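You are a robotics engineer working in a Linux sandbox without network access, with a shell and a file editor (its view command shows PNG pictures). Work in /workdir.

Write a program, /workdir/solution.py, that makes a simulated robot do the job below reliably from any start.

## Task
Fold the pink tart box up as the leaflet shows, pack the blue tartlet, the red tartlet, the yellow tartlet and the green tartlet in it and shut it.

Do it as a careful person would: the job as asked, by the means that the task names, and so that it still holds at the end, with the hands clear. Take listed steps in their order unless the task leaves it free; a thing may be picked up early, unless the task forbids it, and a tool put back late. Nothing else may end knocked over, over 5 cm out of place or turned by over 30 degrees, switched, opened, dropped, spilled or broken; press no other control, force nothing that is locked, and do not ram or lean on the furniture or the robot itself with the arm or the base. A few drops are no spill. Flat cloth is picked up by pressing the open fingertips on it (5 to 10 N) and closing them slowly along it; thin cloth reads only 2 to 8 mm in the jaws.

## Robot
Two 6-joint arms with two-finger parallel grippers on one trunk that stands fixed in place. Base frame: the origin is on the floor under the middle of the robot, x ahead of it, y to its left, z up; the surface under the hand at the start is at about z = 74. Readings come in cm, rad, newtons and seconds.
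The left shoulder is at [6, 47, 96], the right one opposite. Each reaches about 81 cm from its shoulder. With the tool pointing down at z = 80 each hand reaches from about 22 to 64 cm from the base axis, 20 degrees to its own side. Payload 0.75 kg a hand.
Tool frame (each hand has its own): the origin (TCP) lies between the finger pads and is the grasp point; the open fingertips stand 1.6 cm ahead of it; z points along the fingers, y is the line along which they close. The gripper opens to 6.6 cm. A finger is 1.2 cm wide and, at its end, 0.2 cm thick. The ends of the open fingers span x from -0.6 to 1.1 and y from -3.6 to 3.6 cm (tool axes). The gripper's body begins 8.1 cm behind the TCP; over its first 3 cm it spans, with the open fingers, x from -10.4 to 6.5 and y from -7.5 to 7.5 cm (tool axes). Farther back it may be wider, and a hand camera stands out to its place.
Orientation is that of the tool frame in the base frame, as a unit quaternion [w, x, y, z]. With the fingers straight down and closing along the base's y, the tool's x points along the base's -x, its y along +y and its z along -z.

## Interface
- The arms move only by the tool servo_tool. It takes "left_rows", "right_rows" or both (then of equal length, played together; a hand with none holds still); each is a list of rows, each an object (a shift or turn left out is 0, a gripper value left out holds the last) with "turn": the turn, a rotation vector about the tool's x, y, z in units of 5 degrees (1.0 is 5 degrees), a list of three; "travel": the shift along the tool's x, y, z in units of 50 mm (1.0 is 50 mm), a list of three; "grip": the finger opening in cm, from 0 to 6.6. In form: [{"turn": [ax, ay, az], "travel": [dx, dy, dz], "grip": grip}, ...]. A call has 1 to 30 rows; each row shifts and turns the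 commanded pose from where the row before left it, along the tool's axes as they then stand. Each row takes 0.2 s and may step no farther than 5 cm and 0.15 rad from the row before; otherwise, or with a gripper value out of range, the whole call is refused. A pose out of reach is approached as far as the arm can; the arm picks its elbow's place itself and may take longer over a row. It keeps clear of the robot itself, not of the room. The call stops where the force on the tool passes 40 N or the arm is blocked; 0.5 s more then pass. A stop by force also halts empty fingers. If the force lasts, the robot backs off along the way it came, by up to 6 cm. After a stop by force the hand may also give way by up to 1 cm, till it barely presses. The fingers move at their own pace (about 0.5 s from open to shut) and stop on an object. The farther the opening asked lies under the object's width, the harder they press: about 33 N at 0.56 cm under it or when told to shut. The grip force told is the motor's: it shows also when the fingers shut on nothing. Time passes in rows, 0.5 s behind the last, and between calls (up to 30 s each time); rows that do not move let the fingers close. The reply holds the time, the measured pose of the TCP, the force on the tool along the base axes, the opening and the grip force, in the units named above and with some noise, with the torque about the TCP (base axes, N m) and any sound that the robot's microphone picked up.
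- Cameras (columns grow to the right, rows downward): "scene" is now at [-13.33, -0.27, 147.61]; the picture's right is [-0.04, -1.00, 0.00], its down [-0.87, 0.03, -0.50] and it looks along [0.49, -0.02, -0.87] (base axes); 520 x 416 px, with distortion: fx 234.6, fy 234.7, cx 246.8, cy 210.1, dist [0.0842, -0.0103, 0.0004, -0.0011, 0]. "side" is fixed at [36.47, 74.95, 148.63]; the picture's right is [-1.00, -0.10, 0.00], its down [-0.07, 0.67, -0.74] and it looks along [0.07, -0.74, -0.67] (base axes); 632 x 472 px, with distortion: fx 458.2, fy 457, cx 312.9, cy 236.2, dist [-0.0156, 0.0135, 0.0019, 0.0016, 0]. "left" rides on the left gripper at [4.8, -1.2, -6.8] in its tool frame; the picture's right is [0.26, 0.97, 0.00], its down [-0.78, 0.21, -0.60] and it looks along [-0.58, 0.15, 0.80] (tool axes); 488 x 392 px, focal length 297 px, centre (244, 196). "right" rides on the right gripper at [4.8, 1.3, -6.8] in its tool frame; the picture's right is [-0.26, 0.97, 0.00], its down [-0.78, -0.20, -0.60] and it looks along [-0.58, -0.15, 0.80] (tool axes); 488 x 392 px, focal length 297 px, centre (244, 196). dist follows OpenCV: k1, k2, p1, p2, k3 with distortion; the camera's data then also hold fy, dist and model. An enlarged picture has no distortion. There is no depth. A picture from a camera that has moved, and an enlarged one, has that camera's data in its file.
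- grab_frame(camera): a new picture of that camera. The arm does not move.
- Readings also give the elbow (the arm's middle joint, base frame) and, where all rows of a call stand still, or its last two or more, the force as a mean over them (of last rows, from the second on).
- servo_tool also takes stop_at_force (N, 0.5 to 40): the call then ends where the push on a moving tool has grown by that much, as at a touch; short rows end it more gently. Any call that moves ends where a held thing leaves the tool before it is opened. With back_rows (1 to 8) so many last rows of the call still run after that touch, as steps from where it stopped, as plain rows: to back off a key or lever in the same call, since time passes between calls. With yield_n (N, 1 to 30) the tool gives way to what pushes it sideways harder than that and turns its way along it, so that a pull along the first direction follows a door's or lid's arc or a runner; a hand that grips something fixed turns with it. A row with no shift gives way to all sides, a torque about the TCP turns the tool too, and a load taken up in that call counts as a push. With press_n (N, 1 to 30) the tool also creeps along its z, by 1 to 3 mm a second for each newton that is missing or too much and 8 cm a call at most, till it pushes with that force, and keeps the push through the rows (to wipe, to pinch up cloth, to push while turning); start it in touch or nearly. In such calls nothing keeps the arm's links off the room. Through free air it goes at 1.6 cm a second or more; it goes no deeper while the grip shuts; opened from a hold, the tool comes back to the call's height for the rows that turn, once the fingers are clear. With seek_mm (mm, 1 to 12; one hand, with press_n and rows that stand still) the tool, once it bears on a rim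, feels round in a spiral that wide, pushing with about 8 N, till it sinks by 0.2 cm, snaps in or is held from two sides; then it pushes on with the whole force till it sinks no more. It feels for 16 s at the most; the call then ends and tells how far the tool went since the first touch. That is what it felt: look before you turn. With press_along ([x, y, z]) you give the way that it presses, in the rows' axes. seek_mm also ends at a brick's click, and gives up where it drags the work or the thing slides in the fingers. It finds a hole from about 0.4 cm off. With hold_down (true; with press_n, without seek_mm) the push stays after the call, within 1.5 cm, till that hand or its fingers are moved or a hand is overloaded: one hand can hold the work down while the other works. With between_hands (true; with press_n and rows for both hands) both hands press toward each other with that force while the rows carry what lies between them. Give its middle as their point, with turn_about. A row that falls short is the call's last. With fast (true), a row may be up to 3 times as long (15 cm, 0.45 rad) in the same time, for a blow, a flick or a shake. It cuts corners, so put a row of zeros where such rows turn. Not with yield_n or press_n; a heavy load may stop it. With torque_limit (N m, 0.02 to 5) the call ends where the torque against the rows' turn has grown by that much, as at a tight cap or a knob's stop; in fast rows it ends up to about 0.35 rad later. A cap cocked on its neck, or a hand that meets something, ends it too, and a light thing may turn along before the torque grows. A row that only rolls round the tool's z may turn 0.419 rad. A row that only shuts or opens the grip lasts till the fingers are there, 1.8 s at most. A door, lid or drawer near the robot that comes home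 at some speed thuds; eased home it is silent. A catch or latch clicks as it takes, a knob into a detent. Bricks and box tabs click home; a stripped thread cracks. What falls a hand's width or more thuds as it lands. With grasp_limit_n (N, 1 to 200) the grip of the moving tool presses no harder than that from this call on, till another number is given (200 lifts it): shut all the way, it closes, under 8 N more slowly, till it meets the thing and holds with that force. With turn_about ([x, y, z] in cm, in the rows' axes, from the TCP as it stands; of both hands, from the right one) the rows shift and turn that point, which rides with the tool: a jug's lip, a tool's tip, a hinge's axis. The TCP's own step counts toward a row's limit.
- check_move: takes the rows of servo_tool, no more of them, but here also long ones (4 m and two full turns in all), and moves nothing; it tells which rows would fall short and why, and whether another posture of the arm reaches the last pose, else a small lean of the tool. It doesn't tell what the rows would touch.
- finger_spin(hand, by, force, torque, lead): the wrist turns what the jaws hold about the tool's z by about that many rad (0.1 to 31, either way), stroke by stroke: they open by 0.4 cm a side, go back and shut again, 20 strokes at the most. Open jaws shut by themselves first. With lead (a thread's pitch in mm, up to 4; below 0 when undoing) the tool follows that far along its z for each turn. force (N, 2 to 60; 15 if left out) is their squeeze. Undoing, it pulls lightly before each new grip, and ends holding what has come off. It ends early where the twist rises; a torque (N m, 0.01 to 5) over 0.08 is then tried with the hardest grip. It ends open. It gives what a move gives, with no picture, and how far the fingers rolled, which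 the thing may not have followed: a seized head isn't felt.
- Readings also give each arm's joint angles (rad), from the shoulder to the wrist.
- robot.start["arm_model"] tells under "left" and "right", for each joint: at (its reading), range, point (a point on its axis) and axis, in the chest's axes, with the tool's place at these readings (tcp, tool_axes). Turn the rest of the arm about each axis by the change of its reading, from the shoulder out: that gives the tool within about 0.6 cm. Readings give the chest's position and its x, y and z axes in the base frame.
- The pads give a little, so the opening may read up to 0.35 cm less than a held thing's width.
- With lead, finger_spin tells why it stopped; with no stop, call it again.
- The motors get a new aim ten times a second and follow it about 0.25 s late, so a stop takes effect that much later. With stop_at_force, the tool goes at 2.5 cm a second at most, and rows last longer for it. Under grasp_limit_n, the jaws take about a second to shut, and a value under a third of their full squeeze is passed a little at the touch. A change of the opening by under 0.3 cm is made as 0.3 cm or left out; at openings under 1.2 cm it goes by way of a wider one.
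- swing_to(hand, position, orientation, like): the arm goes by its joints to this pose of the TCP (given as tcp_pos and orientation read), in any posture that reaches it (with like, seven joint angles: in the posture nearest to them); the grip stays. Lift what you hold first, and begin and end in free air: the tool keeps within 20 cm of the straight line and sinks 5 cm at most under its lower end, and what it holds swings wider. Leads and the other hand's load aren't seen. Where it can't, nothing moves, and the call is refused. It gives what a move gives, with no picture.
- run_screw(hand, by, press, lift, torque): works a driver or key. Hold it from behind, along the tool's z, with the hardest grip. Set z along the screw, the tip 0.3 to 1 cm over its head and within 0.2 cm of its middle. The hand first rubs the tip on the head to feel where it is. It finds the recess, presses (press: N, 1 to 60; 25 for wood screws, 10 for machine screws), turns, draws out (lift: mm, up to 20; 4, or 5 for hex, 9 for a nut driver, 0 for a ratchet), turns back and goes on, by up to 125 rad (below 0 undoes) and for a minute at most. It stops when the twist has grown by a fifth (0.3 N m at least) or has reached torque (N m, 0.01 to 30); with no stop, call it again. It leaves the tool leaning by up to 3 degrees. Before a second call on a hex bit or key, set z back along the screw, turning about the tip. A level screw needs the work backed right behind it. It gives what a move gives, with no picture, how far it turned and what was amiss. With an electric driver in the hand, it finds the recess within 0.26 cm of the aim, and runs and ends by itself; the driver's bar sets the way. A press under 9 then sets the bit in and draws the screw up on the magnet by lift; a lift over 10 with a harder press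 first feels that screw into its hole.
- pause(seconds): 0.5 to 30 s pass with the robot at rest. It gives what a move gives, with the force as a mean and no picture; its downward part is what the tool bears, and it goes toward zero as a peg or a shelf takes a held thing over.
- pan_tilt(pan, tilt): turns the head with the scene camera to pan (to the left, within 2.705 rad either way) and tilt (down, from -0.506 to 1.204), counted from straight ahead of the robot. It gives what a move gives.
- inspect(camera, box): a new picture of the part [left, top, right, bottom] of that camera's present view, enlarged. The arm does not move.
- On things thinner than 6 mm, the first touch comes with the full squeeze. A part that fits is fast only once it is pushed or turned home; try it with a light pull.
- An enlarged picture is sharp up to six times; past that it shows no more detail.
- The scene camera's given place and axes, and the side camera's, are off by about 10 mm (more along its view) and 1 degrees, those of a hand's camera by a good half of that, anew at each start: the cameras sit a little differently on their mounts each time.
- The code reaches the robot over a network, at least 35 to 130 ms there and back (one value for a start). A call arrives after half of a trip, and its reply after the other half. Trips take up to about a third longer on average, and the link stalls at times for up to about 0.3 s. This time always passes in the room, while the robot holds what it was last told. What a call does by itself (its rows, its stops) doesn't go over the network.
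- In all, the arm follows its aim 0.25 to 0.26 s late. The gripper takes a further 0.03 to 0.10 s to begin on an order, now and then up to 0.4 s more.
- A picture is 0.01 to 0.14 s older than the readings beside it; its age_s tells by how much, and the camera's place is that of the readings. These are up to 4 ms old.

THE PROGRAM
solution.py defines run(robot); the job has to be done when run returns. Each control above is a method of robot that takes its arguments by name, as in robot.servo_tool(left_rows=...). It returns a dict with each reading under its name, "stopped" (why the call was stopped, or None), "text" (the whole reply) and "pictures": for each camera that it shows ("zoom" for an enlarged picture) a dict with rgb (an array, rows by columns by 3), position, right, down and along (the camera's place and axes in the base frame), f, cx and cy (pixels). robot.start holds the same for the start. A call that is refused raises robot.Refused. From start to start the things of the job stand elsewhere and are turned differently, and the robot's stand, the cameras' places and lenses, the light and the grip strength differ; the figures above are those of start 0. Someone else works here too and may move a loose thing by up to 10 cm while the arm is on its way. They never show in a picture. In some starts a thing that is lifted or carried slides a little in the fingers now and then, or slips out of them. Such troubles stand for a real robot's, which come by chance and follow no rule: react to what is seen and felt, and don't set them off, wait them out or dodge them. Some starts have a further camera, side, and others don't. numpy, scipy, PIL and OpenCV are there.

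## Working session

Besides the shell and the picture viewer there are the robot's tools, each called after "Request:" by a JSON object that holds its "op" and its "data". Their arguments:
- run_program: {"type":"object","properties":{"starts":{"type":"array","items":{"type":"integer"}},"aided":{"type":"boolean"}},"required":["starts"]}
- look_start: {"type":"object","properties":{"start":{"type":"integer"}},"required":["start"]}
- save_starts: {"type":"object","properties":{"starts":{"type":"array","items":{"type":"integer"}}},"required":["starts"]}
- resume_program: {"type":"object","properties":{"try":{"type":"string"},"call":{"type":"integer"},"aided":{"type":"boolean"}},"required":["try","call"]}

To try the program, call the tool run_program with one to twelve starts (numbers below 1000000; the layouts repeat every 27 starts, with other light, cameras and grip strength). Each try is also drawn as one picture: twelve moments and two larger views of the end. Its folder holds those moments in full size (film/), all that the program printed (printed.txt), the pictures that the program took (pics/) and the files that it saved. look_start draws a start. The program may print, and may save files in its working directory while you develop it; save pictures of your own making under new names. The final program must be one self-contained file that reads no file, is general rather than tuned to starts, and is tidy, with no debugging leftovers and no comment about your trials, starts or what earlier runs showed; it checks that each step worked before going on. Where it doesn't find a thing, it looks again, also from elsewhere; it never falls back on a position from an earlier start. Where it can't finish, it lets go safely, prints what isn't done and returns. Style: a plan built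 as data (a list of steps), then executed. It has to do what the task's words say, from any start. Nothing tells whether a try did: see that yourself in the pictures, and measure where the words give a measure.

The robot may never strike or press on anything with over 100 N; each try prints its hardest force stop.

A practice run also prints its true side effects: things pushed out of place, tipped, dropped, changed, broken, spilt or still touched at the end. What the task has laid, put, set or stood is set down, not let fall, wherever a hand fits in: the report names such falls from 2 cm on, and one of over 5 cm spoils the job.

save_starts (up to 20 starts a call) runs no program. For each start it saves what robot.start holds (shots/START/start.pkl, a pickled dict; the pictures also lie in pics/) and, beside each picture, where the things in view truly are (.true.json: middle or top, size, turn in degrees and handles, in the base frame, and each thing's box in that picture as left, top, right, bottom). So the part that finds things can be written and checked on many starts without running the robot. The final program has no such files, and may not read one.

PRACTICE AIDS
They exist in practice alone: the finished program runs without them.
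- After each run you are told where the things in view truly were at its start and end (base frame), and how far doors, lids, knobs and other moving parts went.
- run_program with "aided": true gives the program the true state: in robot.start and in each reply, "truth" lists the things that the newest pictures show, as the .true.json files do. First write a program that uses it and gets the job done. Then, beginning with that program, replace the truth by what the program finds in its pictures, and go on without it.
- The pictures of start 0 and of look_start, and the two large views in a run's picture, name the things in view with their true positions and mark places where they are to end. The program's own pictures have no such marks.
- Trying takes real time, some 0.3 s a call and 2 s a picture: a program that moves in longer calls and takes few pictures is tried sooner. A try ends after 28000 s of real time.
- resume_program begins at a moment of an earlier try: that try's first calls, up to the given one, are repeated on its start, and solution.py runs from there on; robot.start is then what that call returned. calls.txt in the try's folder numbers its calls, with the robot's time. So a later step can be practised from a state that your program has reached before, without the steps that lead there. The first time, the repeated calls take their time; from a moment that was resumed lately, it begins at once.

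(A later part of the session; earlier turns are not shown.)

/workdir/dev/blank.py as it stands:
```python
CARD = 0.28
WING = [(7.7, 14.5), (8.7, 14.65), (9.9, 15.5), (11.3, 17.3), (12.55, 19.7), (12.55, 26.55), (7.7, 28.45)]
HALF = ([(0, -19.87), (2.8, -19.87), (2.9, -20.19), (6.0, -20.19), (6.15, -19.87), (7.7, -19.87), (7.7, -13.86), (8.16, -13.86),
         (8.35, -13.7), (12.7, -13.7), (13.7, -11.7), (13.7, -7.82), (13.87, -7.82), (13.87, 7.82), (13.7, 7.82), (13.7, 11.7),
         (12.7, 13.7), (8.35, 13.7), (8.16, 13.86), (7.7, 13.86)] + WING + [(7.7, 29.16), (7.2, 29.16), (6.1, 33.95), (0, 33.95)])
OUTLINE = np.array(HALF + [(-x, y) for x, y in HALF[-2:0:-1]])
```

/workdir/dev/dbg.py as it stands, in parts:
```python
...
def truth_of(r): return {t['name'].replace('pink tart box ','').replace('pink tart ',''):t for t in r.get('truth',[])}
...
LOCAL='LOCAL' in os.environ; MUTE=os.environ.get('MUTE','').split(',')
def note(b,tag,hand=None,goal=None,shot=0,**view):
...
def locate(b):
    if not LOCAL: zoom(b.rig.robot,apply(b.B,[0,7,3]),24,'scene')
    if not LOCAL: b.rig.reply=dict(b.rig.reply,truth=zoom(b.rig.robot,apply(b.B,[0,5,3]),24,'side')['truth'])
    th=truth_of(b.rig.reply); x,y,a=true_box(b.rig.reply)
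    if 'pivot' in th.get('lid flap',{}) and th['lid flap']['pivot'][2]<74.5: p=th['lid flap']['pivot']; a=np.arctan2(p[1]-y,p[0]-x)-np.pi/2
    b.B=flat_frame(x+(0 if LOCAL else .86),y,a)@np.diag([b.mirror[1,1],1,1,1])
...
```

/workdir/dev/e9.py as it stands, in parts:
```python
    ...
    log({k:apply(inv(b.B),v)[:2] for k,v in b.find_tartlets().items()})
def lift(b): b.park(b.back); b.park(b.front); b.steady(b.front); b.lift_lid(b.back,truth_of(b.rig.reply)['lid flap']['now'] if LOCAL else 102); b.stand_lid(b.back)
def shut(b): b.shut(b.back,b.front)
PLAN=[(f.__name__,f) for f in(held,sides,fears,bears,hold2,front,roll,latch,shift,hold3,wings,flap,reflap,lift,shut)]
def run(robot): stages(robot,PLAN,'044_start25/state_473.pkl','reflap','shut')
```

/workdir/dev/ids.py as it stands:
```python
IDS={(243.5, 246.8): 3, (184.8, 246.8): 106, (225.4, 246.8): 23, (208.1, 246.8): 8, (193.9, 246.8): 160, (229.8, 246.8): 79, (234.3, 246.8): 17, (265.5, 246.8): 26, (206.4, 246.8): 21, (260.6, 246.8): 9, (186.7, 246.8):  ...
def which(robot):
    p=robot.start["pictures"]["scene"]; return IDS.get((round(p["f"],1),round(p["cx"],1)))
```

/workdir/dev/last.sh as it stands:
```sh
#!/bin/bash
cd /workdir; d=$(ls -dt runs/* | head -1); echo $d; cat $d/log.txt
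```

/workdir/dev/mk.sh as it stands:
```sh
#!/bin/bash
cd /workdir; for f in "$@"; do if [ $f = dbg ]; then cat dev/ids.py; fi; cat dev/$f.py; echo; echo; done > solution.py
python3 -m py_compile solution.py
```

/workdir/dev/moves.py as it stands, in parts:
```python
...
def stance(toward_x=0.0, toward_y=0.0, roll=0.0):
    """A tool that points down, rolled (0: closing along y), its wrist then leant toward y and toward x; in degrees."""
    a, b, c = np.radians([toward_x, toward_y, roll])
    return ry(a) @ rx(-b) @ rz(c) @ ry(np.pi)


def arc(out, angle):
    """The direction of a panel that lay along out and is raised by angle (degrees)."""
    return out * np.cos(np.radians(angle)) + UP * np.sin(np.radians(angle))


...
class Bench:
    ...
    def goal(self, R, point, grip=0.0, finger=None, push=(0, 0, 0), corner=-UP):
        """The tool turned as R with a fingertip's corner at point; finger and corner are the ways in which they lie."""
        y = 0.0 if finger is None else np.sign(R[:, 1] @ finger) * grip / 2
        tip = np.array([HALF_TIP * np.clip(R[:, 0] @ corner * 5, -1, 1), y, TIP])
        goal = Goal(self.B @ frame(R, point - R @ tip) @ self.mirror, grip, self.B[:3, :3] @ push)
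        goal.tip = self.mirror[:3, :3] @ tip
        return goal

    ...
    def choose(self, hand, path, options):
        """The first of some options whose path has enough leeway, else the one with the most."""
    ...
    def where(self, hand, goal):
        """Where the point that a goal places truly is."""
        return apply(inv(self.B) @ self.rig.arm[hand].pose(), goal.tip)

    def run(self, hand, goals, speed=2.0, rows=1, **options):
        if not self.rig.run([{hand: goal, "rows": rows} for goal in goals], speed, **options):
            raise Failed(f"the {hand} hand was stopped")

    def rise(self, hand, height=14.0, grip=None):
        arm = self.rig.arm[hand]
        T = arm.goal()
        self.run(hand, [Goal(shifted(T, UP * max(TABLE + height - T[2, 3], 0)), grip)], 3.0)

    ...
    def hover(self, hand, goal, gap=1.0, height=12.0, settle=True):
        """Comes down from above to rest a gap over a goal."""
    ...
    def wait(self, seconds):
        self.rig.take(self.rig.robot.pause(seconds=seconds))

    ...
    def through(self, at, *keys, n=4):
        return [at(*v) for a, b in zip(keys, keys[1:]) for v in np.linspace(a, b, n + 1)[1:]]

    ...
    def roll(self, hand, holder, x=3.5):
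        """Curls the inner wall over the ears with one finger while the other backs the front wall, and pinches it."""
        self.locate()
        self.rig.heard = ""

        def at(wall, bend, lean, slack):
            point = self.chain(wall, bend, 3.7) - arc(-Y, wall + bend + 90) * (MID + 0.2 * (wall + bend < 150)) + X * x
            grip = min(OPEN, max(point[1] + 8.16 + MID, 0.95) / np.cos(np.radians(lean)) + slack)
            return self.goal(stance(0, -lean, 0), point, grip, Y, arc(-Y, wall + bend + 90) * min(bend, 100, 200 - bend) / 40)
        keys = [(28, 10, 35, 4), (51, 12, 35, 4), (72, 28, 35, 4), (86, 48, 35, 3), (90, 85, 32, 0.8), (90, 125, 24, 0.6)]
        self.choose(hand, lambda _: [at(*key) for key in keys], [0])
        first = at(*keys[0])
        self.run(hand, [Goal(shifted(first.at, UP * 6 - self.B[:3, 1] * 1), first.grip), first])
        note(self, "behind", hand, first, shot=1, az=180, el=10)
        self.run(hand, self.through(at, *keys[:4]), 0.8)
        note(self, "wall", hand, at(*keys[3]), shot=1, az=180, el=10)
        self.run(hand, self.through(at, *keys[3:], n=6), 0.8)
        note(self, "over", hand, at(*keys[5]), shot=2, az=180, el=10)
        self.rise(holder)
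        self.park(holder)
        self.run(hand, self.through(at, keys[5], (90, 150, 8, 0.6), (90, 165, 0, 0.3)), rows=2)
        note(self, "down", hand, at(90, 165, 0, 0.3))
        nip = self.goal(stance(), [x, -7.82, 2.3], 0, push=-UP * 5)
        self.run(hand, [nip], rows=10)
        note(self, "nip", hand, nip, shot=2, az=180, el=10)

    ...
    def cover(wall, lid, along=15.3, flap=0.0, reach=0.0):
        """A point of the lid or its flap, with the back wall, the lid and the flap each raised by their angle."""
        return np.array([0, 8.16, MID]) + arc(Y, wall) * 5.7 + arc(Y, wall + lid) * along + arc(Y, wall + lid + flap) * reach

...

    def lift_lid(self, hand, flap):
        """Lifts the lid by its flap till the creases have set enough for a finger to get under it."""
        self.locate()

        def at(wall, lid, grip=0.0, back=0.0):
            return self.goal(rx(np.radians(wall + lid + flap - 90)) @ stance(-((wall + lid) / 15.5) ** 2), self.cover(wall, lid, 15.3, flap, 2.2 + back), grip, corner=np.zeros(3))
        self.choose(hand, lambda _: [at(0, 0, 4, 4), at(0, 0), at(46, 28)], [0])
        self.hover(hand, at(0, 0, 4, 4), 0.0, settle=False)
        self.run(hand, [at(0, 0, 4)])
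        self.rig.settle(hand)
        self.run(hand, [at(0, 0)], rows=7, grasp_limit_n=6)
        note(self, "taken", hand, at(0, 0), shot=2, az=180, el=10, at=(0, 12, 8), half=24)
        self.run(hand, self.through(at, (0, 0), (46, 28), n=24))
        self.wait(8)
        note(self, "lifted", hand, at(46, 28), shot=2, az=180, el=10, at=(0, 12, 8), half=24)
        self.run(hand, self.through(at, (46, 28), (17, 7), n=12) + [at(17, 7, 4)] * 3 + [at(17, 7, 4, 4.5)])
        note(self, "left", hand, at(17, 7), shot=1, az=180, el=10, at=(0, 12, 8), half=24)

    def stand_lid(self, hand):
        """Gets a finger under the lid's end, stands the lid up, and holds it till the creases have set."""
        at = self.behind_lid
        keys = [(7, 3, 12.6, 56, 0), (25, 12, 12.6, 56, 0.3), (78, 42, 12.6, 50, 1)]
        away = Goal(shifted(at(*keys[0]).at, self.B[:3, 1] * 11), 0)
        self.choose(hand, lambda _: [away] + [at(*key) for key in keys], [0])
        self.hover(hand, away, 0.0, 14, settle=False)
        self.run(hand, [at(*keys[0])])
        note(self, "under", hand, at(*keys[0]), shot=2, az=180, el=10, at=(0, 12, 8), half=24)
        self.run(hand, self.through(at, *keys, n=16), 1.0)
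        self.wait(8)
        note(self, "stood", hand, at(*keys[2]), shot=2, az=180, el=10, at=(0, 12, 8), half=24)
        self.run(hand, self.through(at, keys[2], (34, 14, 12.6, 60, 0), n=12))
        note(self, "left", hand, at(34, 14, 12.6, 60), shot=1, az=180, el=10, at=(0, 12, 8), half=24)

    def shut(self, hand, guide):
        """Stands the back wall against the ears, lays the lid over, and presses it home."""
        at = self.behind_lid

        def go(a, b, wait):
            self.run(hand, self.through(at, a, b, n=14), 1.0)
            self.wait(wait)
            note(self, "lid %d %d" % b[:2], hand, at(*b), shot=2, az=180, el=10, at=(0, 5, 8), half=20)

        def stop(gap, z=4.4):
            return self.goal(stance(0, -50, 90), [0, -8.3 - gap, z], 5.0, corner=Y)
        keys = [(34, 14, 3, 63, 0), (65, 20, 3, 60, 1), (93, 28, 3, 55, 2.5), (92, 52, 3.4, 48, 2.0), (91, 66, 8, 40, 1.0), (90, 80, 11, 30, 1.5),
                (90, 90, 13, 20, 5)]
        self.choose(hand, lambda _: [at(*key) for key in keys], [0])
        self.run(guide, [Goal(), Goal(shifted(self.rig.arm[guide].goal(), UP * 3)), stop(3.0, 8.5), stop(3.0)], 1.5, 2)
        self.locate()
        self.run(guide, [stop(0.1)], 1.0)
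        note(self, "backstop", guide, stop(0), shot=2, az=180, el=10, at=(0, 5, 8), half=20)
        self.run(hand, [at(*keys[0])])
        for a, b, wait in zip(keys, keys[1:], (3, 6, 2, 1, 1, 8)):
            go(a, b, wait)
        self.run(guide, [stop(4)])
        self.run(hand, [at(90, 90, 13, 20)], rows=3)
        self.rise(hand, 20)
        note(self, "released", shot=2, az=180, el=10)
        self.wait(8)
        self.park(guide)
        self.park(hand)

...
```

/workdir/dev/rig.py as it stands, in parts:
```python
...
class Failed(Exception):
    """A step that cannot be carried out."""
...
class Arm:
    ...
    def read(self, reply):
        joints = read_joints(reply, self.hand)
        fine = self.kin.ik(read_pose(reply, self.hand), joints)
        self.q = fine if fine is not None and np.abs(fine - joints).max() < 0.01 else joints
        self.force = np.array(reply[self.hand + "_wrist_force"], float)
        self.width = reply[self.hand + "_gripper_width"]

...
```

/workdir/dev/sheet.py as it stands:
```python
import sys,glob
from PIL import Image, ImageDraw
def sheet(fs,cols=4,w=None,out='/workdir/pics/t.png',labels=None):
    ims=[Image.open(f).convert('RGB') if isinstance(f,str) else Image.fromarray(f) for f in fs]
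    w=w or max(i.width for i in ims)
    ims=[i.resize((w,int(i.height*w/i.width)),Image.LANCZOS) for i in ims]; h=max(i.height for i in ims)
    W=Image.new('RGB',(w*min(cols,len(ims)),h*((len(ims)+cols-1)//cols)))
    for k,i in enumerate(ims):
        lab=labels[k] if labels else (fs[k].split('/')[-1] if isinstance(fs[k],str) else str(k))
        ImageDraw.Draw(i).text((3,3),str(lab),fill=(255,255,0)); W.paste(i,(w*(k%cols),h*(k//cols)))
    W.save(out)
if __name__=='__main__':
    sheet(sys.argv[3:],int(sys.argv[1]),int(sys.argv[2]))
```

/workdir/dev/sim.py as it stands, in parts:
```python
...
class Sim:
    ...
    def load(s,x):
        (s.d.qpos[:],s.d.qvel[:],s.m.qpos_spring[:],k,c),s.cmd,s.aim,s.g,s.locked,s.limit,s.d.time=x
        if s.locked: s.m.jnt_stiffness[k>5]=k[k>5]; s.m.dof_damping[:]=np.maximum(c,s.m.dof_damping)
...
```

```bash
cd /workdir && python3 - <<'E'
s=open('dev/moves.py').read()
a=s.index("    def lift_lid(self, hand, flap):"); b=s.index("    def stand_lid(")
s=s[:a]+'''    def lift_lid(self, hand):
        """Lifts the lid by a wing till the creases have set enough for a finger to get under it."""
        self.locate()

        def at(how, wall, lid, grip=0.0, height=3.0):
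            point = self.cover(wall, lid, 8.5) + arc(Y, wall + lid + 90) * height + X * 7.5 * how[0]
            return self.goal(stance(0, 10 - (wall + lid) * 0.6, how[1]), point, grip, corner=np.zeros(3))
        how = self.choose(hand, lambda how: [at(how, 0, 0, 3), at(how, 46, 28)], [(s, roll) for s in (-1, 1) for roll in (90, -90)])
        at = partial(at, how)
        self.hover(hand, at(0, 0, 3), 0.0)
        self.run(hand, [at(0, 0)], rows=7, grasp_limit_n=8)
        note(self, "taken", hand, at(0, 0), shot=2, az=180, el=10, at=(0, 12, 8), half=24)
        self.run(hand, self.through(at, (0, 0), (46, 28), n=24))
        self.wait(8)
        note(self, "lifted", hand, at(46, 28), shot=2, az=180, el=10, at=(0, 12, 8), half=24)
        self.run(hand, self.through(at, (46, 28), (17, 7), n=12) + [at(17, 7, 3)] * 3 + [at(17, 7, 3, 9)], grasp_limit_n=200)
        note(self, "left", hand, at(17, 7), shot=1, az=180, el=10, at=(0, 12, 8), half=24)

'''+s[b:]
s=s.replace("self.run(hand, self.through(at, (46, 28), (17, 7), n=12) + [at(17, 7, 3)] * 3 + [at(17, 7, 3, 9)], grasp_limit_n=200)","self.run(hand, self.through(at, (46, 28), (17, 7), n=12) + [at(17, 7, 3)] * 3)\n        self.run(hand, [at(17, 7, 3, 9)], grasp_limit_n=200)")
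open('dev/moves.py','w').write(s)
s=open('dev/e9.py').read()
s=s.replace("b.lift_lid(b.back,truth_of(b.rig.reply)['lid flap']['now'] if LOCAL else 102)","b.lift_lid(b.back)")
open('dev/e9.py','w').write(s)
E
dev/mk.sh kin blank rig calib tart moves dbg e9 && MUTE=insist LOAD=.1 BOX="(39.5,-4,0)" K=0.011 FROM=lift python3 dev/sim.py 25
```

```text
#233 steady at 0.0,-6.3,5.61 e 0.0,0.0,0.1 g5.00/0 P14 F0,0,15 | fw=91 wt=91 box=39.9,-2.9,0 | Rfp-lid:14 Rfp-wt:7 Rfm-wt:7
#233 choose (-1, -90) [ 1.9  0.9 13.6 13.2  2.5  3.9 13.1]  |  | 
#236 taken at -7.5,22.4,3.14 e -0.0,-0.0,-0.0 g0.28/8 P0 F-0,0,1 |  | Rfp-wt:7 Rfm-wt:7 Lfp-llw:8 Lfm-llw:8
#238 lifted at -7.7,11.7,13.28 e -0.2,0.1,0.0 g0.28/8 P0 F0,1,-0 | bw=46 fw=90 llw=90 lid=27 | Lfp-llw:10 Lfm-llw:9 Rfp-wt:8 Rfm-wt:6
#240 left at -7.5,17.7,13.48 e -0.0,-2.4,5.5 g3.00/0 P0 F0,0,0 | bw=13 llw=94 lid=5 | Lfp-llw:10 Lfm-llw:9 Rfp-wt:8 Rfm-wt:5
#240 choose 0 [ 2.4  2.7  7.6  1.9  8.2  0.7 24.7]  |  | 
#243 under at -0.0,26.3,2.89 e -0.0,0.0,0.0 g0.00/0 P0 F-0,0,0 |  | Rfp-wt:8 Rfm-wt:5 Lfp-blue:7 Lfm-blue:8 Lcam-blue:8
#246 stood at -0.1,3.2,16.62 e -0.1,-0.0,-0.1 g-0.00/0 P1 F-0,1,0 | bw=74 llw=95 lid=47 box=39.9,-3.0,0 t1 | Rfp-wt:8 Rfm-wt:6 Lfm-lid:1 Lfp-lid:2 rs-wt:1 ls-wt:1 llw-ls:8 rlw-rs:7 fw-lfe:1 fw-rfe:1
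#247 left at -0.0,21.4,12.62 e -0.0,-0.0,0.0 g0.00/0 P0 F0,0,0 | bw=35 llw=94 lid=20 box=39.9,-3.0,0 | Lfp-lid:1 Rfp-wt:9 Rfm-wt:5 llw-ls:2 iw-lfe:1 rlw-rs:1 iw-rfe:1
#247 == lift  |  | 
#247 choose 0 [ 2.1  0.7  6.4  2.6 -4.1  1.2 24.1]  |  | 
FAILED shut the left hand has no room
#247 shut  |  | 
== sim 25 time 577 calls 21 pics 0 real 14
```

```bash
cd /workdir && python3 - <<'E'
s=open('dev/moves.py').read()
s=s.replace('''                (90, 90, 13, 20, 5)]
        self.choose(hand, lambda _: [at(*key) for key in keys], [0])
''','''                (90, 90, 12, 25, 5)]
''').replace("at(90, 90, 13, 20)","at(90, 90, 12, 25)").replace('''        self.run(hand, [at(*keys[0])])
        for a, b, wait''','''        self.choose(hand, lambda _: [at(*key) for key in keys], [0])
        self.run(hand, [at(*keys[0])])
        for a, b, wait''')
open('dev/moves.py','w').write(s)
E
dev/mk.sh kin blank rig calib tart moves dbg e9 && MUTE=insist LOAD=.1 BOX="(39.5,-4,0)" K=0.011 FROM=shut python3 dev/sim.py 25
```

```text
#249 backstop at 0.0,-8.4,4.41 e 0.0,-0.1,0.0 g5.00/0 P0 F0,0,0 | wt=90 | Rfp-wt:7 Rfm-wt:3
#249 choose 0 [ 2.1  1.2  6.4  2.6 -0.4  1.2 24. ]  |  | 
FAILED shut the left hand has no room
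#249 shut  |  | 
== sim 25 time 581 calls 2 pics 0 real 0
```

```bash
cd /workdir && python3 - <<'E'
s=open('dev/moves.py').read()
s=s.replace("(90, 80, 11, 30, 1.5),\n                (90, 90, 12, 25, 5)]","(90, 80, 10, 36, 1.5),\n                (90, 90, 11.5, 33, 5)]").replace("at(90, 90, 12, 25)","at(90, 90, 11.5, 33)")
open('dev/moves.py','w').write(s)
E
dev/mk.sh kin blank rig calib tart moves dbg e9 && MUTE=insist LOAD=.1 BOX="(39.5,-4,0)" K=0.011 FROM=shut python3 dev/sim.py 25
```

```text
#249 backstop at 0.0,-8.4,4.41 e 0.0,-0.1,0.0 g5.00/0 P0 F0,0,0 | wt=90 | Rfp-wt:7 Rfm-wt:3
#249 choose 0 [ 2.1  1.6  6.4  2.6  1.5  1.2 24. ]  |  | 
#252 lid 65 20 at -0.1,10.9,8.22 e -0.1,-0.0,-0.1 g0.00/0 P1 F0,1,-0 | bw=61 lfe=91 lid=31 rfe=91 box=39.8,-3.1,0 | Lfp-lid:1 Rfp-fw:1
#254 lid 93 28 at -0.1,6.4,8.26 e -0.1,-0.0,-0.2 g0.00/0 P2 F0,1,0 | bw=90 lid=37 | Lfp-lid:2 Rfp-fw:1
#256 lid 92 52 at 0.6,5.8,7.74 e 0.6,0.5,-0.2 g-0.01/0 P2 F1,2,1 | bw=91 fw=91 llw=95 ls=92 lid=44 box=40.5,-3.7,-1 | Lfp-lid:4 Rfp-fw:5 llw-ls:5 bw-lbe:2 Lfm-lid:7 rlw-rs:6 bw-rbe:2 Rfm-fw:5 fw-lfe:3 fw-rfe:3
#258 lid 91 66 at 0.4,1.1,9.03 e 0.4,0.4,-0.1 g-0.01/0 P1 F1,1,1 | fw=90 llw=94 lid=64 rs=92 box=40.6,-3.7,-1 | Lfm-lid:5 Rfp-fw:5 bw-lbe:3 rlw-rs:2 bw-rbe:3 Rfm-fw:4 llw-ls:1 fw-lfe:2 fw-rfe:2
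#260 lid 90 80 at 0.3,-1.3,7.56 e 0.3,0.3,-0.2 g-0.00/0 P1 F0,0,0 | lid=80 box=40.6,-3.6,-1 | Lfm-lid:2 Rfp-fw:1 Rfm-fw:3 llw-ls:1 bw-lbe:1 rlw-rs:1 bw-rbe:1 fw-lfe:1
#262 lid 90 90 at 0.3,-2.8,5.45 e 0.3,0.5,-0.5 g0.01/0 P5 F1,1,1 | lfe=90 lid=93 rfe=90 box=40.6,-3.5,-1 | Rfp-fw:5 Rfm-fw:5 bw-lbe:3 bw-rbe:2 Lfp-lid:8 Lfm-lid:1 llw-ls:2 rlw-rs:1 iw-lf:6 box-llw:5 box-rlw:2
#265 released  | bw=82 lbe=89 llw=95 lid=52 rbe=90 box=40.6,-3.6,-1 | Lfp-lid:4 box-llw:2 bw-lbe:1 bw-rbe:1 rbe-rlw:1 lbe-llw:1
#270 == shut  | bw=52 lbe=90 llw=94 ls=93 lid=55 rbe=91 rs=93 | lbe-llw:1 rbe-rlw:1
== sim 25 time 644 calls 23 pics 0 real 15
```

Request:
{"op": "resume_program", "data": {"try": "044_start25", "call": 473, "aided": true}}

```text
start 25: the program ran to its end; ended at 962 s after 83 calls; force stops 1, the hardest at 40 N; side effects: tartbox front is still touched; tartbox lid is still touched; picture: runs/045_start25/film.png
truly, at the start (base frame, cm): pink tart box middle [37.1, -6.0, 74.1], turned 5.0 degrees; blue tartlet middle [40.7, 36.2, 75.4], turned -72.0 degrees; pink tart box inside top [37.1, -5.8, 74.3], turned 5.0 degrees; red tartlet middle [49.4, 30.6, 75.4], turned 43.0 degrees; yellow tartlet middle [31.8, -40.3, 75.4], turned 9.0 degrees; green tartlet middle [42.1, -41.3, 75.4], turned -137.0 degrees; pink tart box back wall middle [36.1, 5.0, 74.1], turned to -0.0 degrees (shut 90.0, open 0.0); pink tart box lid middle [35.2, 15.5, 74.1], turned to 0.0 degrees (shut 90.0, open 0.0); pink tart box left back ear middle [25.2, 3.8, 74.1], turned to 0.0 degrees (shut 90.0, open 0.0); pink tart box right back ear middle [47.1, 5.7, 74.1], turned to 0.0 degrees (shut 90.0, open 0.0); pink tart box left lid wing middle [25.3, 15.0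, 74.1], turned to 0.0 degrees (shut 90.0, open 0.0); pink tart box right lid wing middle [45.1, 16.7, 74.1], turned to 0.0 degrees (shut 90.0, open 0.0); pink tart box left side middle [26.1, -6.9, 74.1], turned to -0.0 degrees (shut 90.0, open 0.0); pink tart box left front ear middle [27.1, -17.6, 74.1], turned to -0.0 degrees (shut 90.0, open 0.0); pink tart box front wall middle [38.0, -17.0, 74.1], turned to -0.0 degrees (shut 90.0, open 0.0); pink tart box wall top middle [38.3, -20.1, 74.1], turned to -0.0 degrees (shut 90.0, open 0.0)
truly, at the end (base frame, cm): pink tart box middle [40.2, -5.7, 74.1], turned 0.0 degrees; blue tartlet middle [42.0, -1.9, 75.7], turned -146.0 degrees; red tartlet middle [43.9, -7.0, 75.7], turned -3.0 degrees; yellow tartlet middle [39.1, -10.3, 75.7], turned 53.0 degrees; green tartlet middle [36.1, -4.1, 75.7], turned -159.0 degrees; pink tart box wall top middle [40.2, -13.6, 79.9], turned to 88.5 degrees (shut 90.0, open 0.0); pink tart box lid middle [40.2, -4.9, 82.1], turned to 72.2 degrees (shut 90.0, open 0.0); pink tart box front wall middle [40.2, -13.9, 77.0], turned to 89.5 degrees (shut 90.0, open 0.0); pink tart box inner wall middle [40.2, -13.2, 77.1], turned to 90.7 degrees (shut 90.0, open 0.0); pink tart box lid flap middle [40.2, -13.1, 82.2], turned to 84.9 degrees (shut 90.0, open 0.0); pink tart box right lid wing middle [47.7, -5.9, 80.1], turned to 95.9 degrees (shut 90.0, open 0.0); pink tart box left lid wing middle [32.5, -5.9, 80.1], turned to 89.8 degrees (shut 90.0, open 0.0); pink tart box left side middle [32.1, -5.7, 77.0], turned to 90.0 degrees (shut 90.0, open 0.0); pink tart box back wall middle [40.2, 2.4, 77.0], turned to 90.5 degrees (shut 90.0, open 0.0); pink tart box right side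 middle [48.4, -5.7, 77.0], turned to 89.8 degrees (shut 90.0, open 0.0); pink tart box left back ear middle [35.0, 2.0, 77.0], turned to 92.2 degrees (shut 90.0, open 0.0)
truly, parts that move: pink tart box back wall turns from 90 (shut) to 0 (open) degrees: -0 at the start, -0.1 to 90.6 on the way, 90.5 at the end; pink tart box lid turns from 90 (shut) to 0 (open) degrees: 0 at the start, 0 to 72.2 on the way, 72.2 at the end; pink tart box left back ear turns from 90 (shut) to 0 (open) degrees: 0 at the start, 0 to 95.3 on the way, 92.2 at the end; pink tart box right back ear turns from 90 (shut) to 0 (open) degrees: 0 at the start, 0 to 92.7 on the way, 92.7 at the end; pink tart box left lid wing turns from 90 (shut) to 0 (open) degrees: 0 at the start, 0 to 93.6 on the way, 89.8 at the end; pink tart box right lid wing turns from 90 (shut) to 0 (open) degrees: 0 at the start, 0 to 96.1 on the way, 95.9 at the end; pink tart box left side turns from 90 (shut) to 0 (open) degrees: -0 at the start, -0 to 90.1 on the way, 90 at the end; pink tart box left front ear turns from 90 (shut) to 0 (open) degrees: -0 at the start, -0 to -0 on the way, -0 at the end
```

```bash
cd /workdir && dev/last.sh; ls runs/045_start25/pics | tr '\n' ' '
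```

```text
runs/045_start25
#478 choose (-30, -20, 45) [ 2.1  1.5 12.5 15.3  7.6  1.3  8.6]  |  
#486 choose (10, 0, 0) [ 3.3  2.3 13.7 14.3  1.6  1.9 27.3]  |  
#489 up at 3.0,28.5,4.38 e -0.0,-1.3,0.9 g5.54/0 P3 F-6,5,-0 | lf=99 
#491 insist -0.13 3.0 at 2.9,25.1,0.72 e -0.1,-0.6,-0.0 g5.54/0 P3 F-5,3,5 | lf=171 box=38.0,-3.9,2 
#493 insist -0.13 1.8 at 2.9,25.1,0.72 e -0.1,-0.7,-0.0 g5.54/0 P2 F-6,5,3 |  
#495 insist -0.04 0.6 at 3.0,25.0,0.82 e 0.0,-0.7,0.1 g5.54/0 P1 F-6,4,3 | lf=170 
#496 insist -0.03 0.6 at 3.1,25.0,0.83 e 0.1,-0.7,0.1 g5.54/0 P1 F-6,3,2 |  
#496 set at 3.1,25.0,0.83 e 0.1,-0.7,0.1 g5.54/0 P1 F-6,3,2 |  
#498 free  | lf=102 
#499 == reflap  |  
snapshot 499
#509 steady at 0.3,-6.2,5.45 e 0.3,0.1,-0.1 g5.02/1 P14 F-5,-2,22 | iw=93 wt=88 box=37.9,-4.6,3 
#511 choose (-1, -90) [ 2.   0.5 13.7 14.2  2.5  3.9  8.2]  |  
#518 taken at -7.7,22.4,3.01 e -0.2,0.1,-0.1 g0.26/5 P0 F1,-1,5 | iw=91 llw=89 wt=90 
#521 lifted at -7.5,11.5,13.18 e -0.0,-0.0,-0.1 g0.29/6 P0 F-6,8,1 | bw=47 iw=90 llw=93 lid=25 box=38.0,-4.7,3 
#523 left at -7.4,17.8,13.25 e 0.1,-2.3,5.2 g2.98/0 P0 F-1,1,-4 | llw=90 lid=9 wt=91 
#523 choose 0 [ 2.2  2.8  6.5  1.   8.2  0.7 20.5]  |  
#527 under at -0.2,26.1,3.00 e -0.2,-0.1,0.1 g0.00/26 P0 F-4,2,4 | lid=8 lf=82 box=38.1,-4.7,3 
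#531 stood at -0.0,3.0,16.49 e -0.0,-0.2,-0.2 g0.00/26 P1 F-3,4,2 | bw=87 lbe=90 lid=30 lf=83 
#532 left at -0.1,21.3,12.58 e -0.1,-0.1,-0.0 g0.00/26 P0 F1,-1,3 | lid=14 
#533 == lift  |  
snapshot 533
#538 backstop at 0.2,-8.3,4.46 e 0.2,-0.0,0.1 g4.99/0 P0 F-6,-5,3 | bw=40 wt=89 box=38.1,-4.6,3 
#538 choose 0 [ 2.   1.6  5.4  2.   1.5  1.2 22.3]  |  
#542 lid 65 20 at -0.0,10.7,8.36 e -0.0,-0.3,0.1 g0.00/26 P1 F1,2,-4 | bw=69 lid=15 box=38.1,-4.5,3 
#545 lid 93 28 at -0.1,6.5,8.06 e -0.1,0.1,-0.4 g0.00/26 P2 F-4,9,3 | bw=90 lid=36 box=38.2,-4.8,1 
#548 lid 92 52 at 0.2,5.5,7.59 e 0.2,0.2,-0.4 g0.00/26 P2 F-4,9,4 | lbe=92 lid=56 rbe=92 box=38.4,-4.9,1 
#551 lid 91 66 at 0.1,0.9,8.76 e 0.1,0.2,-0.3 g0.00/26 P1 F-5,7,2 | lbe=91 lid=69 lf=84 rbe=91 box=38.4,-4.7,1 
#554 lid 90 80 at 1.1,-1.1,8.67 e 1.1,0.6,1.0 g0.00/26 P1 F-9,22,16 | bw=91 lid=72 lf=86 rbe=93 box=39.3,-5.3,0 
   #555 servo_tool ['stopped in row 8 (left hand): the force on the tool passed its limit at 40 N (the readings are from after the stop); the commanded pose is now the measured one']
FAILED shut the left hand was stopped
#556 shut  | iw=91 lbe=95 lf=85 wt=88 box=40.2,-5.7,0 
534_zoom.json 534_zoom.png 538_zoom.json 538_zoom.png 539_zoom.json 539_zoom.png 546_zoom.json 546_zoom.png 547_zoom.json 547_zoom.png 560_zoom.json 560_zoom.png 566_zoom.json 566_zoom.png 567_zoom.json 567_zoom.png 572_zoom.json 572_zoom.png 573_zoom.json 573_zoom.png 580_zoom.json 580_zoom.png 583_zoom.json 583_zoom.png 590_zoom.json 590_zoom.png 594_zoom.json 594_zoom.png 596_zoom.json 596_zoom.png 598_zoom.json 598_zoom.png 599_zoom.json 599_zoom.png 601_zoom.json 601_zoom.png 605_zoom.json 605_zoom.png 609_zoom.json 609_zoom.png 612_zoom.json 612_zoom.png 615_zoom.json 615_zoom.png 618_zoom.json 618_zoom.png 620_zoom.json 620_zoom.png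 
```

```bash
cd /workdir/runs/045_start25/pics && python3 /workdir/dev/sheet.py 4 400 573_zoom.png 580_zoom.png 583_zoom.png 590_zoom.png 594_zoom.png 596_zoom.png 601_zoom.png 605_zoom.png 609_zoom.png 612_zoom.png 615_zoom.png 618_zoom.png; cd /workdir; python3 - <<'E'
import pickle,json,glob
for f in sorted(glob.glob('/workdir/runs/045_start25/pics/*.json'))[:1]: print(json.load(open(f)).keys())
E
```

```text
dict_keys(['position', 'right', 'down', 'along', 'f', 'cx', 'cy', 'age_s'])
```

View /workdir/pics/t.png

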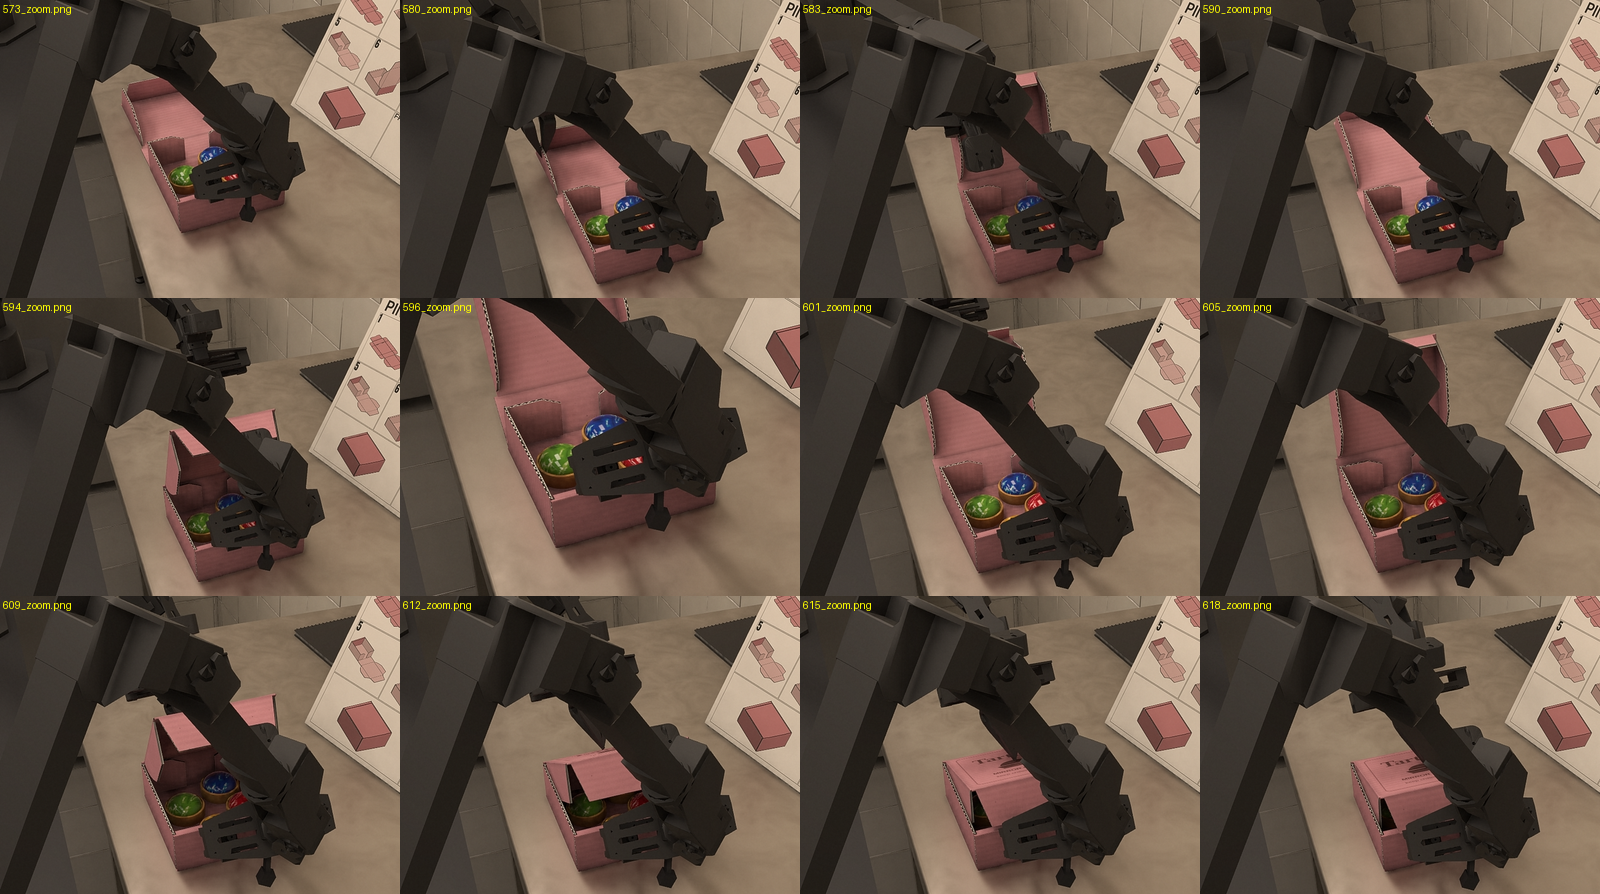

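```bash
cd /workdir && python3 - <<'E'
s=open('dev/moves.py').read()
s=s.replace("        self.hover(hand, away, 0.0, 14, settle=False)\n","        self.rise(hand, 21)\n        note(self, 'risen', shot=2, cam='scene', at=(0, 15, 5), half=24)\n        self.hover(hand, away, 0.0, 21, settle=False)\n        note(self, 'away', shot=2, cam='scene', at=(0, 15, 5), half=24)\n")
s=s.replace("        for a, b, wait in zip(keys, keys[1:], (3, 6, 2, 1, 1, 8)):\n            go(a, b, wait)\n","        for a, b, wait in zip(keys, keys[1:], (3, 6, 2, 1, 1, 8)):\n            go(a, b, wait)\n            if b[1] == 80 and self.where(hand, at(*b))[2] > 8.2:\n                raise Failed('jam')\n")
open('dev/moves.py','w').write(s)
s=open('dev/e9.py').read()
s=s.replace("'044_start25/state_473.pkl','reflap','shut'","'045_start25/state_499.pkl','lift','shut'")
open('dev/e9.py','w').write(s)
E
dev/mk.sh kin blank rig calib tart moves dbg e9
```

```text
(no output)
```

Request:
{"op": "resume_program", "data": {"try": "045_start25", "call": 499, "aided": true}}

```text
start 25: the program ran to its end; ended at 994 s after 71 calls; force stops 0; side effects: none; picture: runs/046_start25/film.png
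truly, at the start (base frame, cm): pink tart box middle [37.1, -6.0, 74.1], turned 5.0 degrees; blue tartlet middle [40.7, 36.2, 75.4], turned -72.0 degrees; pink tart box inside top [37.1, -5.8, 74.3], turned 5.0 degrees; red tartlet middle [49.4, 30.6, 75.4], turned 43.0 degrees; yellow tartlet middle [31.8, -40.3, 75.4], turned 9.0 degrees; green tartlet middle [42.1, -41.3, 75.4], turned -137.0 degrees; pink tart box back wall middle [36.1, 5.0, 74.1], turned to -0.0 degrees (shut 90.0, open 0.0); pink tart box lid middle [35.2, 15.5, 74.1], turned to 0.0 degrees (shut 90.0, open 0.0); pink tart box left back ear middle [25.2, 3.8, 74.1], turned to 0.0 degrees (shut 90.0, open 0.0); pink tart box right back ear middle [47.1, 5.7, 74.1], turned to 0.0 degrees (shut 90.0, open 0.0); pink tart box left lid wing middle [25.3, 15.0, 74.1], turned to 0.0 degrees (shut 90.0, open 0.0); pink tart box right lid wing middle [45.1, 16.7, 74.1], turned to 0.0 degrees (shut 90.0, open 0.0); pink tart box left side middle [26.1, -6.9, 74.1], turned to -0.0 degrees (shut 90.0, open 0.0); pink tart box left front ear middle [27.1, -17.6, 74.1], turned to -0.0 degrees (shut 90.0, open 0.0); pink tart box front wall middle [38.0, -17.0, 74.1], turned to -0.0 degrees (shut 90.0, open 0.0); pink tart box wall top middle [38.3, -20.1, 74.1], turned to -0.0 degrees (shut 90.0, open 0.0)
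truly, at the end (base frame, cm): pink tart box middle [38.9, -5.6, 74.1], turned 0.0 degrees; blue tartlet middle [40.8, -0.7, 75.7], turned -144.0 degrees; pink tart box inside top [38.9, -5.4, 74.3], turned 0.0 degrees; red tartlet middle [42.7, -6.9, 75.7], turned -3.0 degrees; yellow tartlet middle [37.7, -10.0, 75.7], turned 54.0 degrees; green tartlet middle [34.8, -3.9, 75.7], turned -160.0 degrees; pink tart box wall top middle [38.9, -13.4, 79.9], turned to 87.8 degrees (shut 90.0, open 0.0); pink tart box front wall middle [38.9, -13.8, 77.0], turned to 89.5 degrees (shut 90.0, open 0.0); pink tart box inner wall middle [38.9, -13.0, 77.1], turned to 91.5 degrees (shut 90.0, open 0.0); pink tart box lid middle [38.9, 5.0, 86.0], turned to 50.9 degrees (shut 90.0, open 0.0); pink tart box left lid wing middle [31.1, 2.8, 86.0], turned to 88.2 degrees (shut 90.0, open 0.0); pink tart box lid flap middle [38.9, 1.4, 92.9], turned to 95.9 degrees (shut 90.0, open 0.0); pink tart box left side middle [30.7, -5.6, 77.0], turned to 90.0 degrees (shut 90.0, open 0.0); pink tart box right lid wing middle [46.4, 2.8, 86.0], turned to 95.9 degrees (shut 90.0, open 0.0); pink tart box back wall middle [38.9, 4.5, 76.3], turned to 48.9 degrees (shut 90.0, open 0.0); pink tart box left back ear middle [33.7, 2.3, 77.0], turned to 89.3 degrees (shut 90.0, open 0.0)
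truly, parts that move: pink tart box back wall turns from 90 (shut) to 0 (open) degrees: -0 at the start, -0.1 to 90.6 on the way, 48.9 at the end; pink tart box lid turns from 90 (shut) to 0 (open) degrees: 0 at the start, 0 to 86 on the way, 50.9 at the end; pink tart box left back ear turns from 90 (shut) to 0 (open) degrees: 0 at the start, 0 to 92.6 on the way, 89.3 at the end; pink tart box right back ear turns from 90 (shut) to 0 (open) degrees: 0 at the start, 0 to 92.4 on the way, 91.6 at the end; pink tart box left lid wing turns from 90 (shut) to 0 (open) degrees: 0 at the start, 0 to 93 on the way, 88.2 at the end; pink tart box right lid wing turns from 90 (shut) to 0 (open) degrees: 0 at the start, 0 to 96.1 on the way, 95.9 at the end; pink tart box left side turns from 90 (shut) to 0 (open) degrees: -0 at the start, -0 to 90.1 on the way, 90 at the end; pink tart box left front ear turns from 90 (shut) to 0 (open) degrees: -0 at the start, -0 to -0 on the way, -0 at the end
```

```bash
cd /workdir && dev/last.sh
```

```text
runs/046_start25
#511 steady at 0.3,-6.2,5.43 e 0.3,0.1,-0.1 g4.99/0 P14 F-3,-0,21 | iw=94 wt=87 box=37.9,-4.6,3 
#513 choose (-1, -90) [ 2.   0.5 13.7 14.1  2.5  3.9  8.4]  |  
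#518 taken at -7.5,22.2,3.12 e -0.0,-0.1,-0.0 g0.26/8 P0 F-5,5,4 | iw=93 llw=91 
#521 lifted at -7.4,11.4,13.07 e 0.1,-0.1,-0.2 g0.26/9 P0 F-6,10,3 | bw=48 llw=92 lid=24 wt=88 box=38.1,-4.6,3 
#523 left at -7.2,17.5,14.30 e 0.3,-2.6,6.3 g2.94/0 P0 F-0,-0,-4 | iw=90 llw=88 lid=8 wt=90 
#523 choose 0 [ 2.2  2.8  6.5  1.   8.2  0.7 20.8]  |  
#525 risen  |  
#528 away  | bw=18 
#530 under at 0.0,26.1,2.98 e 0.0,-0.2,0.1 g0.00/26 P0 F-4,2,4 |  
#534 stood at 0.0,3.0,16.50 e 0.0,-0.2,-0.2 g0.00/26 P1 F-3,4,1 | bw=90 lid=26 box=38.1,-4.7,3 
#535 left at -0.1,21.2,12.59 e -0.1,-0.2,-0.0 g0.00/26 P0 F0,1,2 | lid=12 
#536 == lift  |  
snapshot 536
#541 backstop at 0.2,-8.3,4.59 e 0.2,0.0,0.2 g4.99/0 P0 F-5,-5,3 | bw=42 lid=11 wt=89 box=38.1,-4.7,2 
#541 choose 0 [ 2.1  1.5  5.6  2.1  1.5  1.2 23.1]  |  
#545 lid 65 20 at 0.2,10.5,9.61 e 0.2,-0.4,1.3 g0.00/26 P1 F0,1,-4 | bw=71 lbe=90 lid=13 box=38.0,-4.6,2 
#548 lid 93 28 at 0.0,6.5,8.04 e 0.0,0.0,-0.4 g0.00/26 P2 F-2,9,4 | bw=90 lbe=91 lid=36 rbe=91 box=38.2,-4.9,0 
#551 lid 92 52 at 0.2,5.4,7.62 e 0.2,0.2,-0.3 g0.00/26 P2 F-4,8,4 | iw=91 lbe=93 lid=56 rbe=92 wt=88 box=38.4,-5.0,0 
#554 lid 91 66 at 0.3,0.9,8.68 e 0.3,0.1,-0.4 g0.00/26 P1 F-6,7,2 | lbe=92 lid=70 box=38.4,-4.8,0 
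#557 lid 90 80 at 0.2,-1.5,7.08 e 0.2,0.1,-0.6 g0.00/26 P1 F-6,8,2 | lid=84 box=38.4,-4.7,0 
#560 lid 90 90 at 0.8,-3.0,6.70 e 0.8,0.3,0.7 g0.00/26 P5 F-6,15,17 | bw=91 lid=86 lf=97 box=38.8,-5.1,0 
#564 released  | iw=92 lbe=89 lid=51 lf=96 box=38.9,-5.6,0 
#570 == shut  | bw=49 
snapshot 570
```

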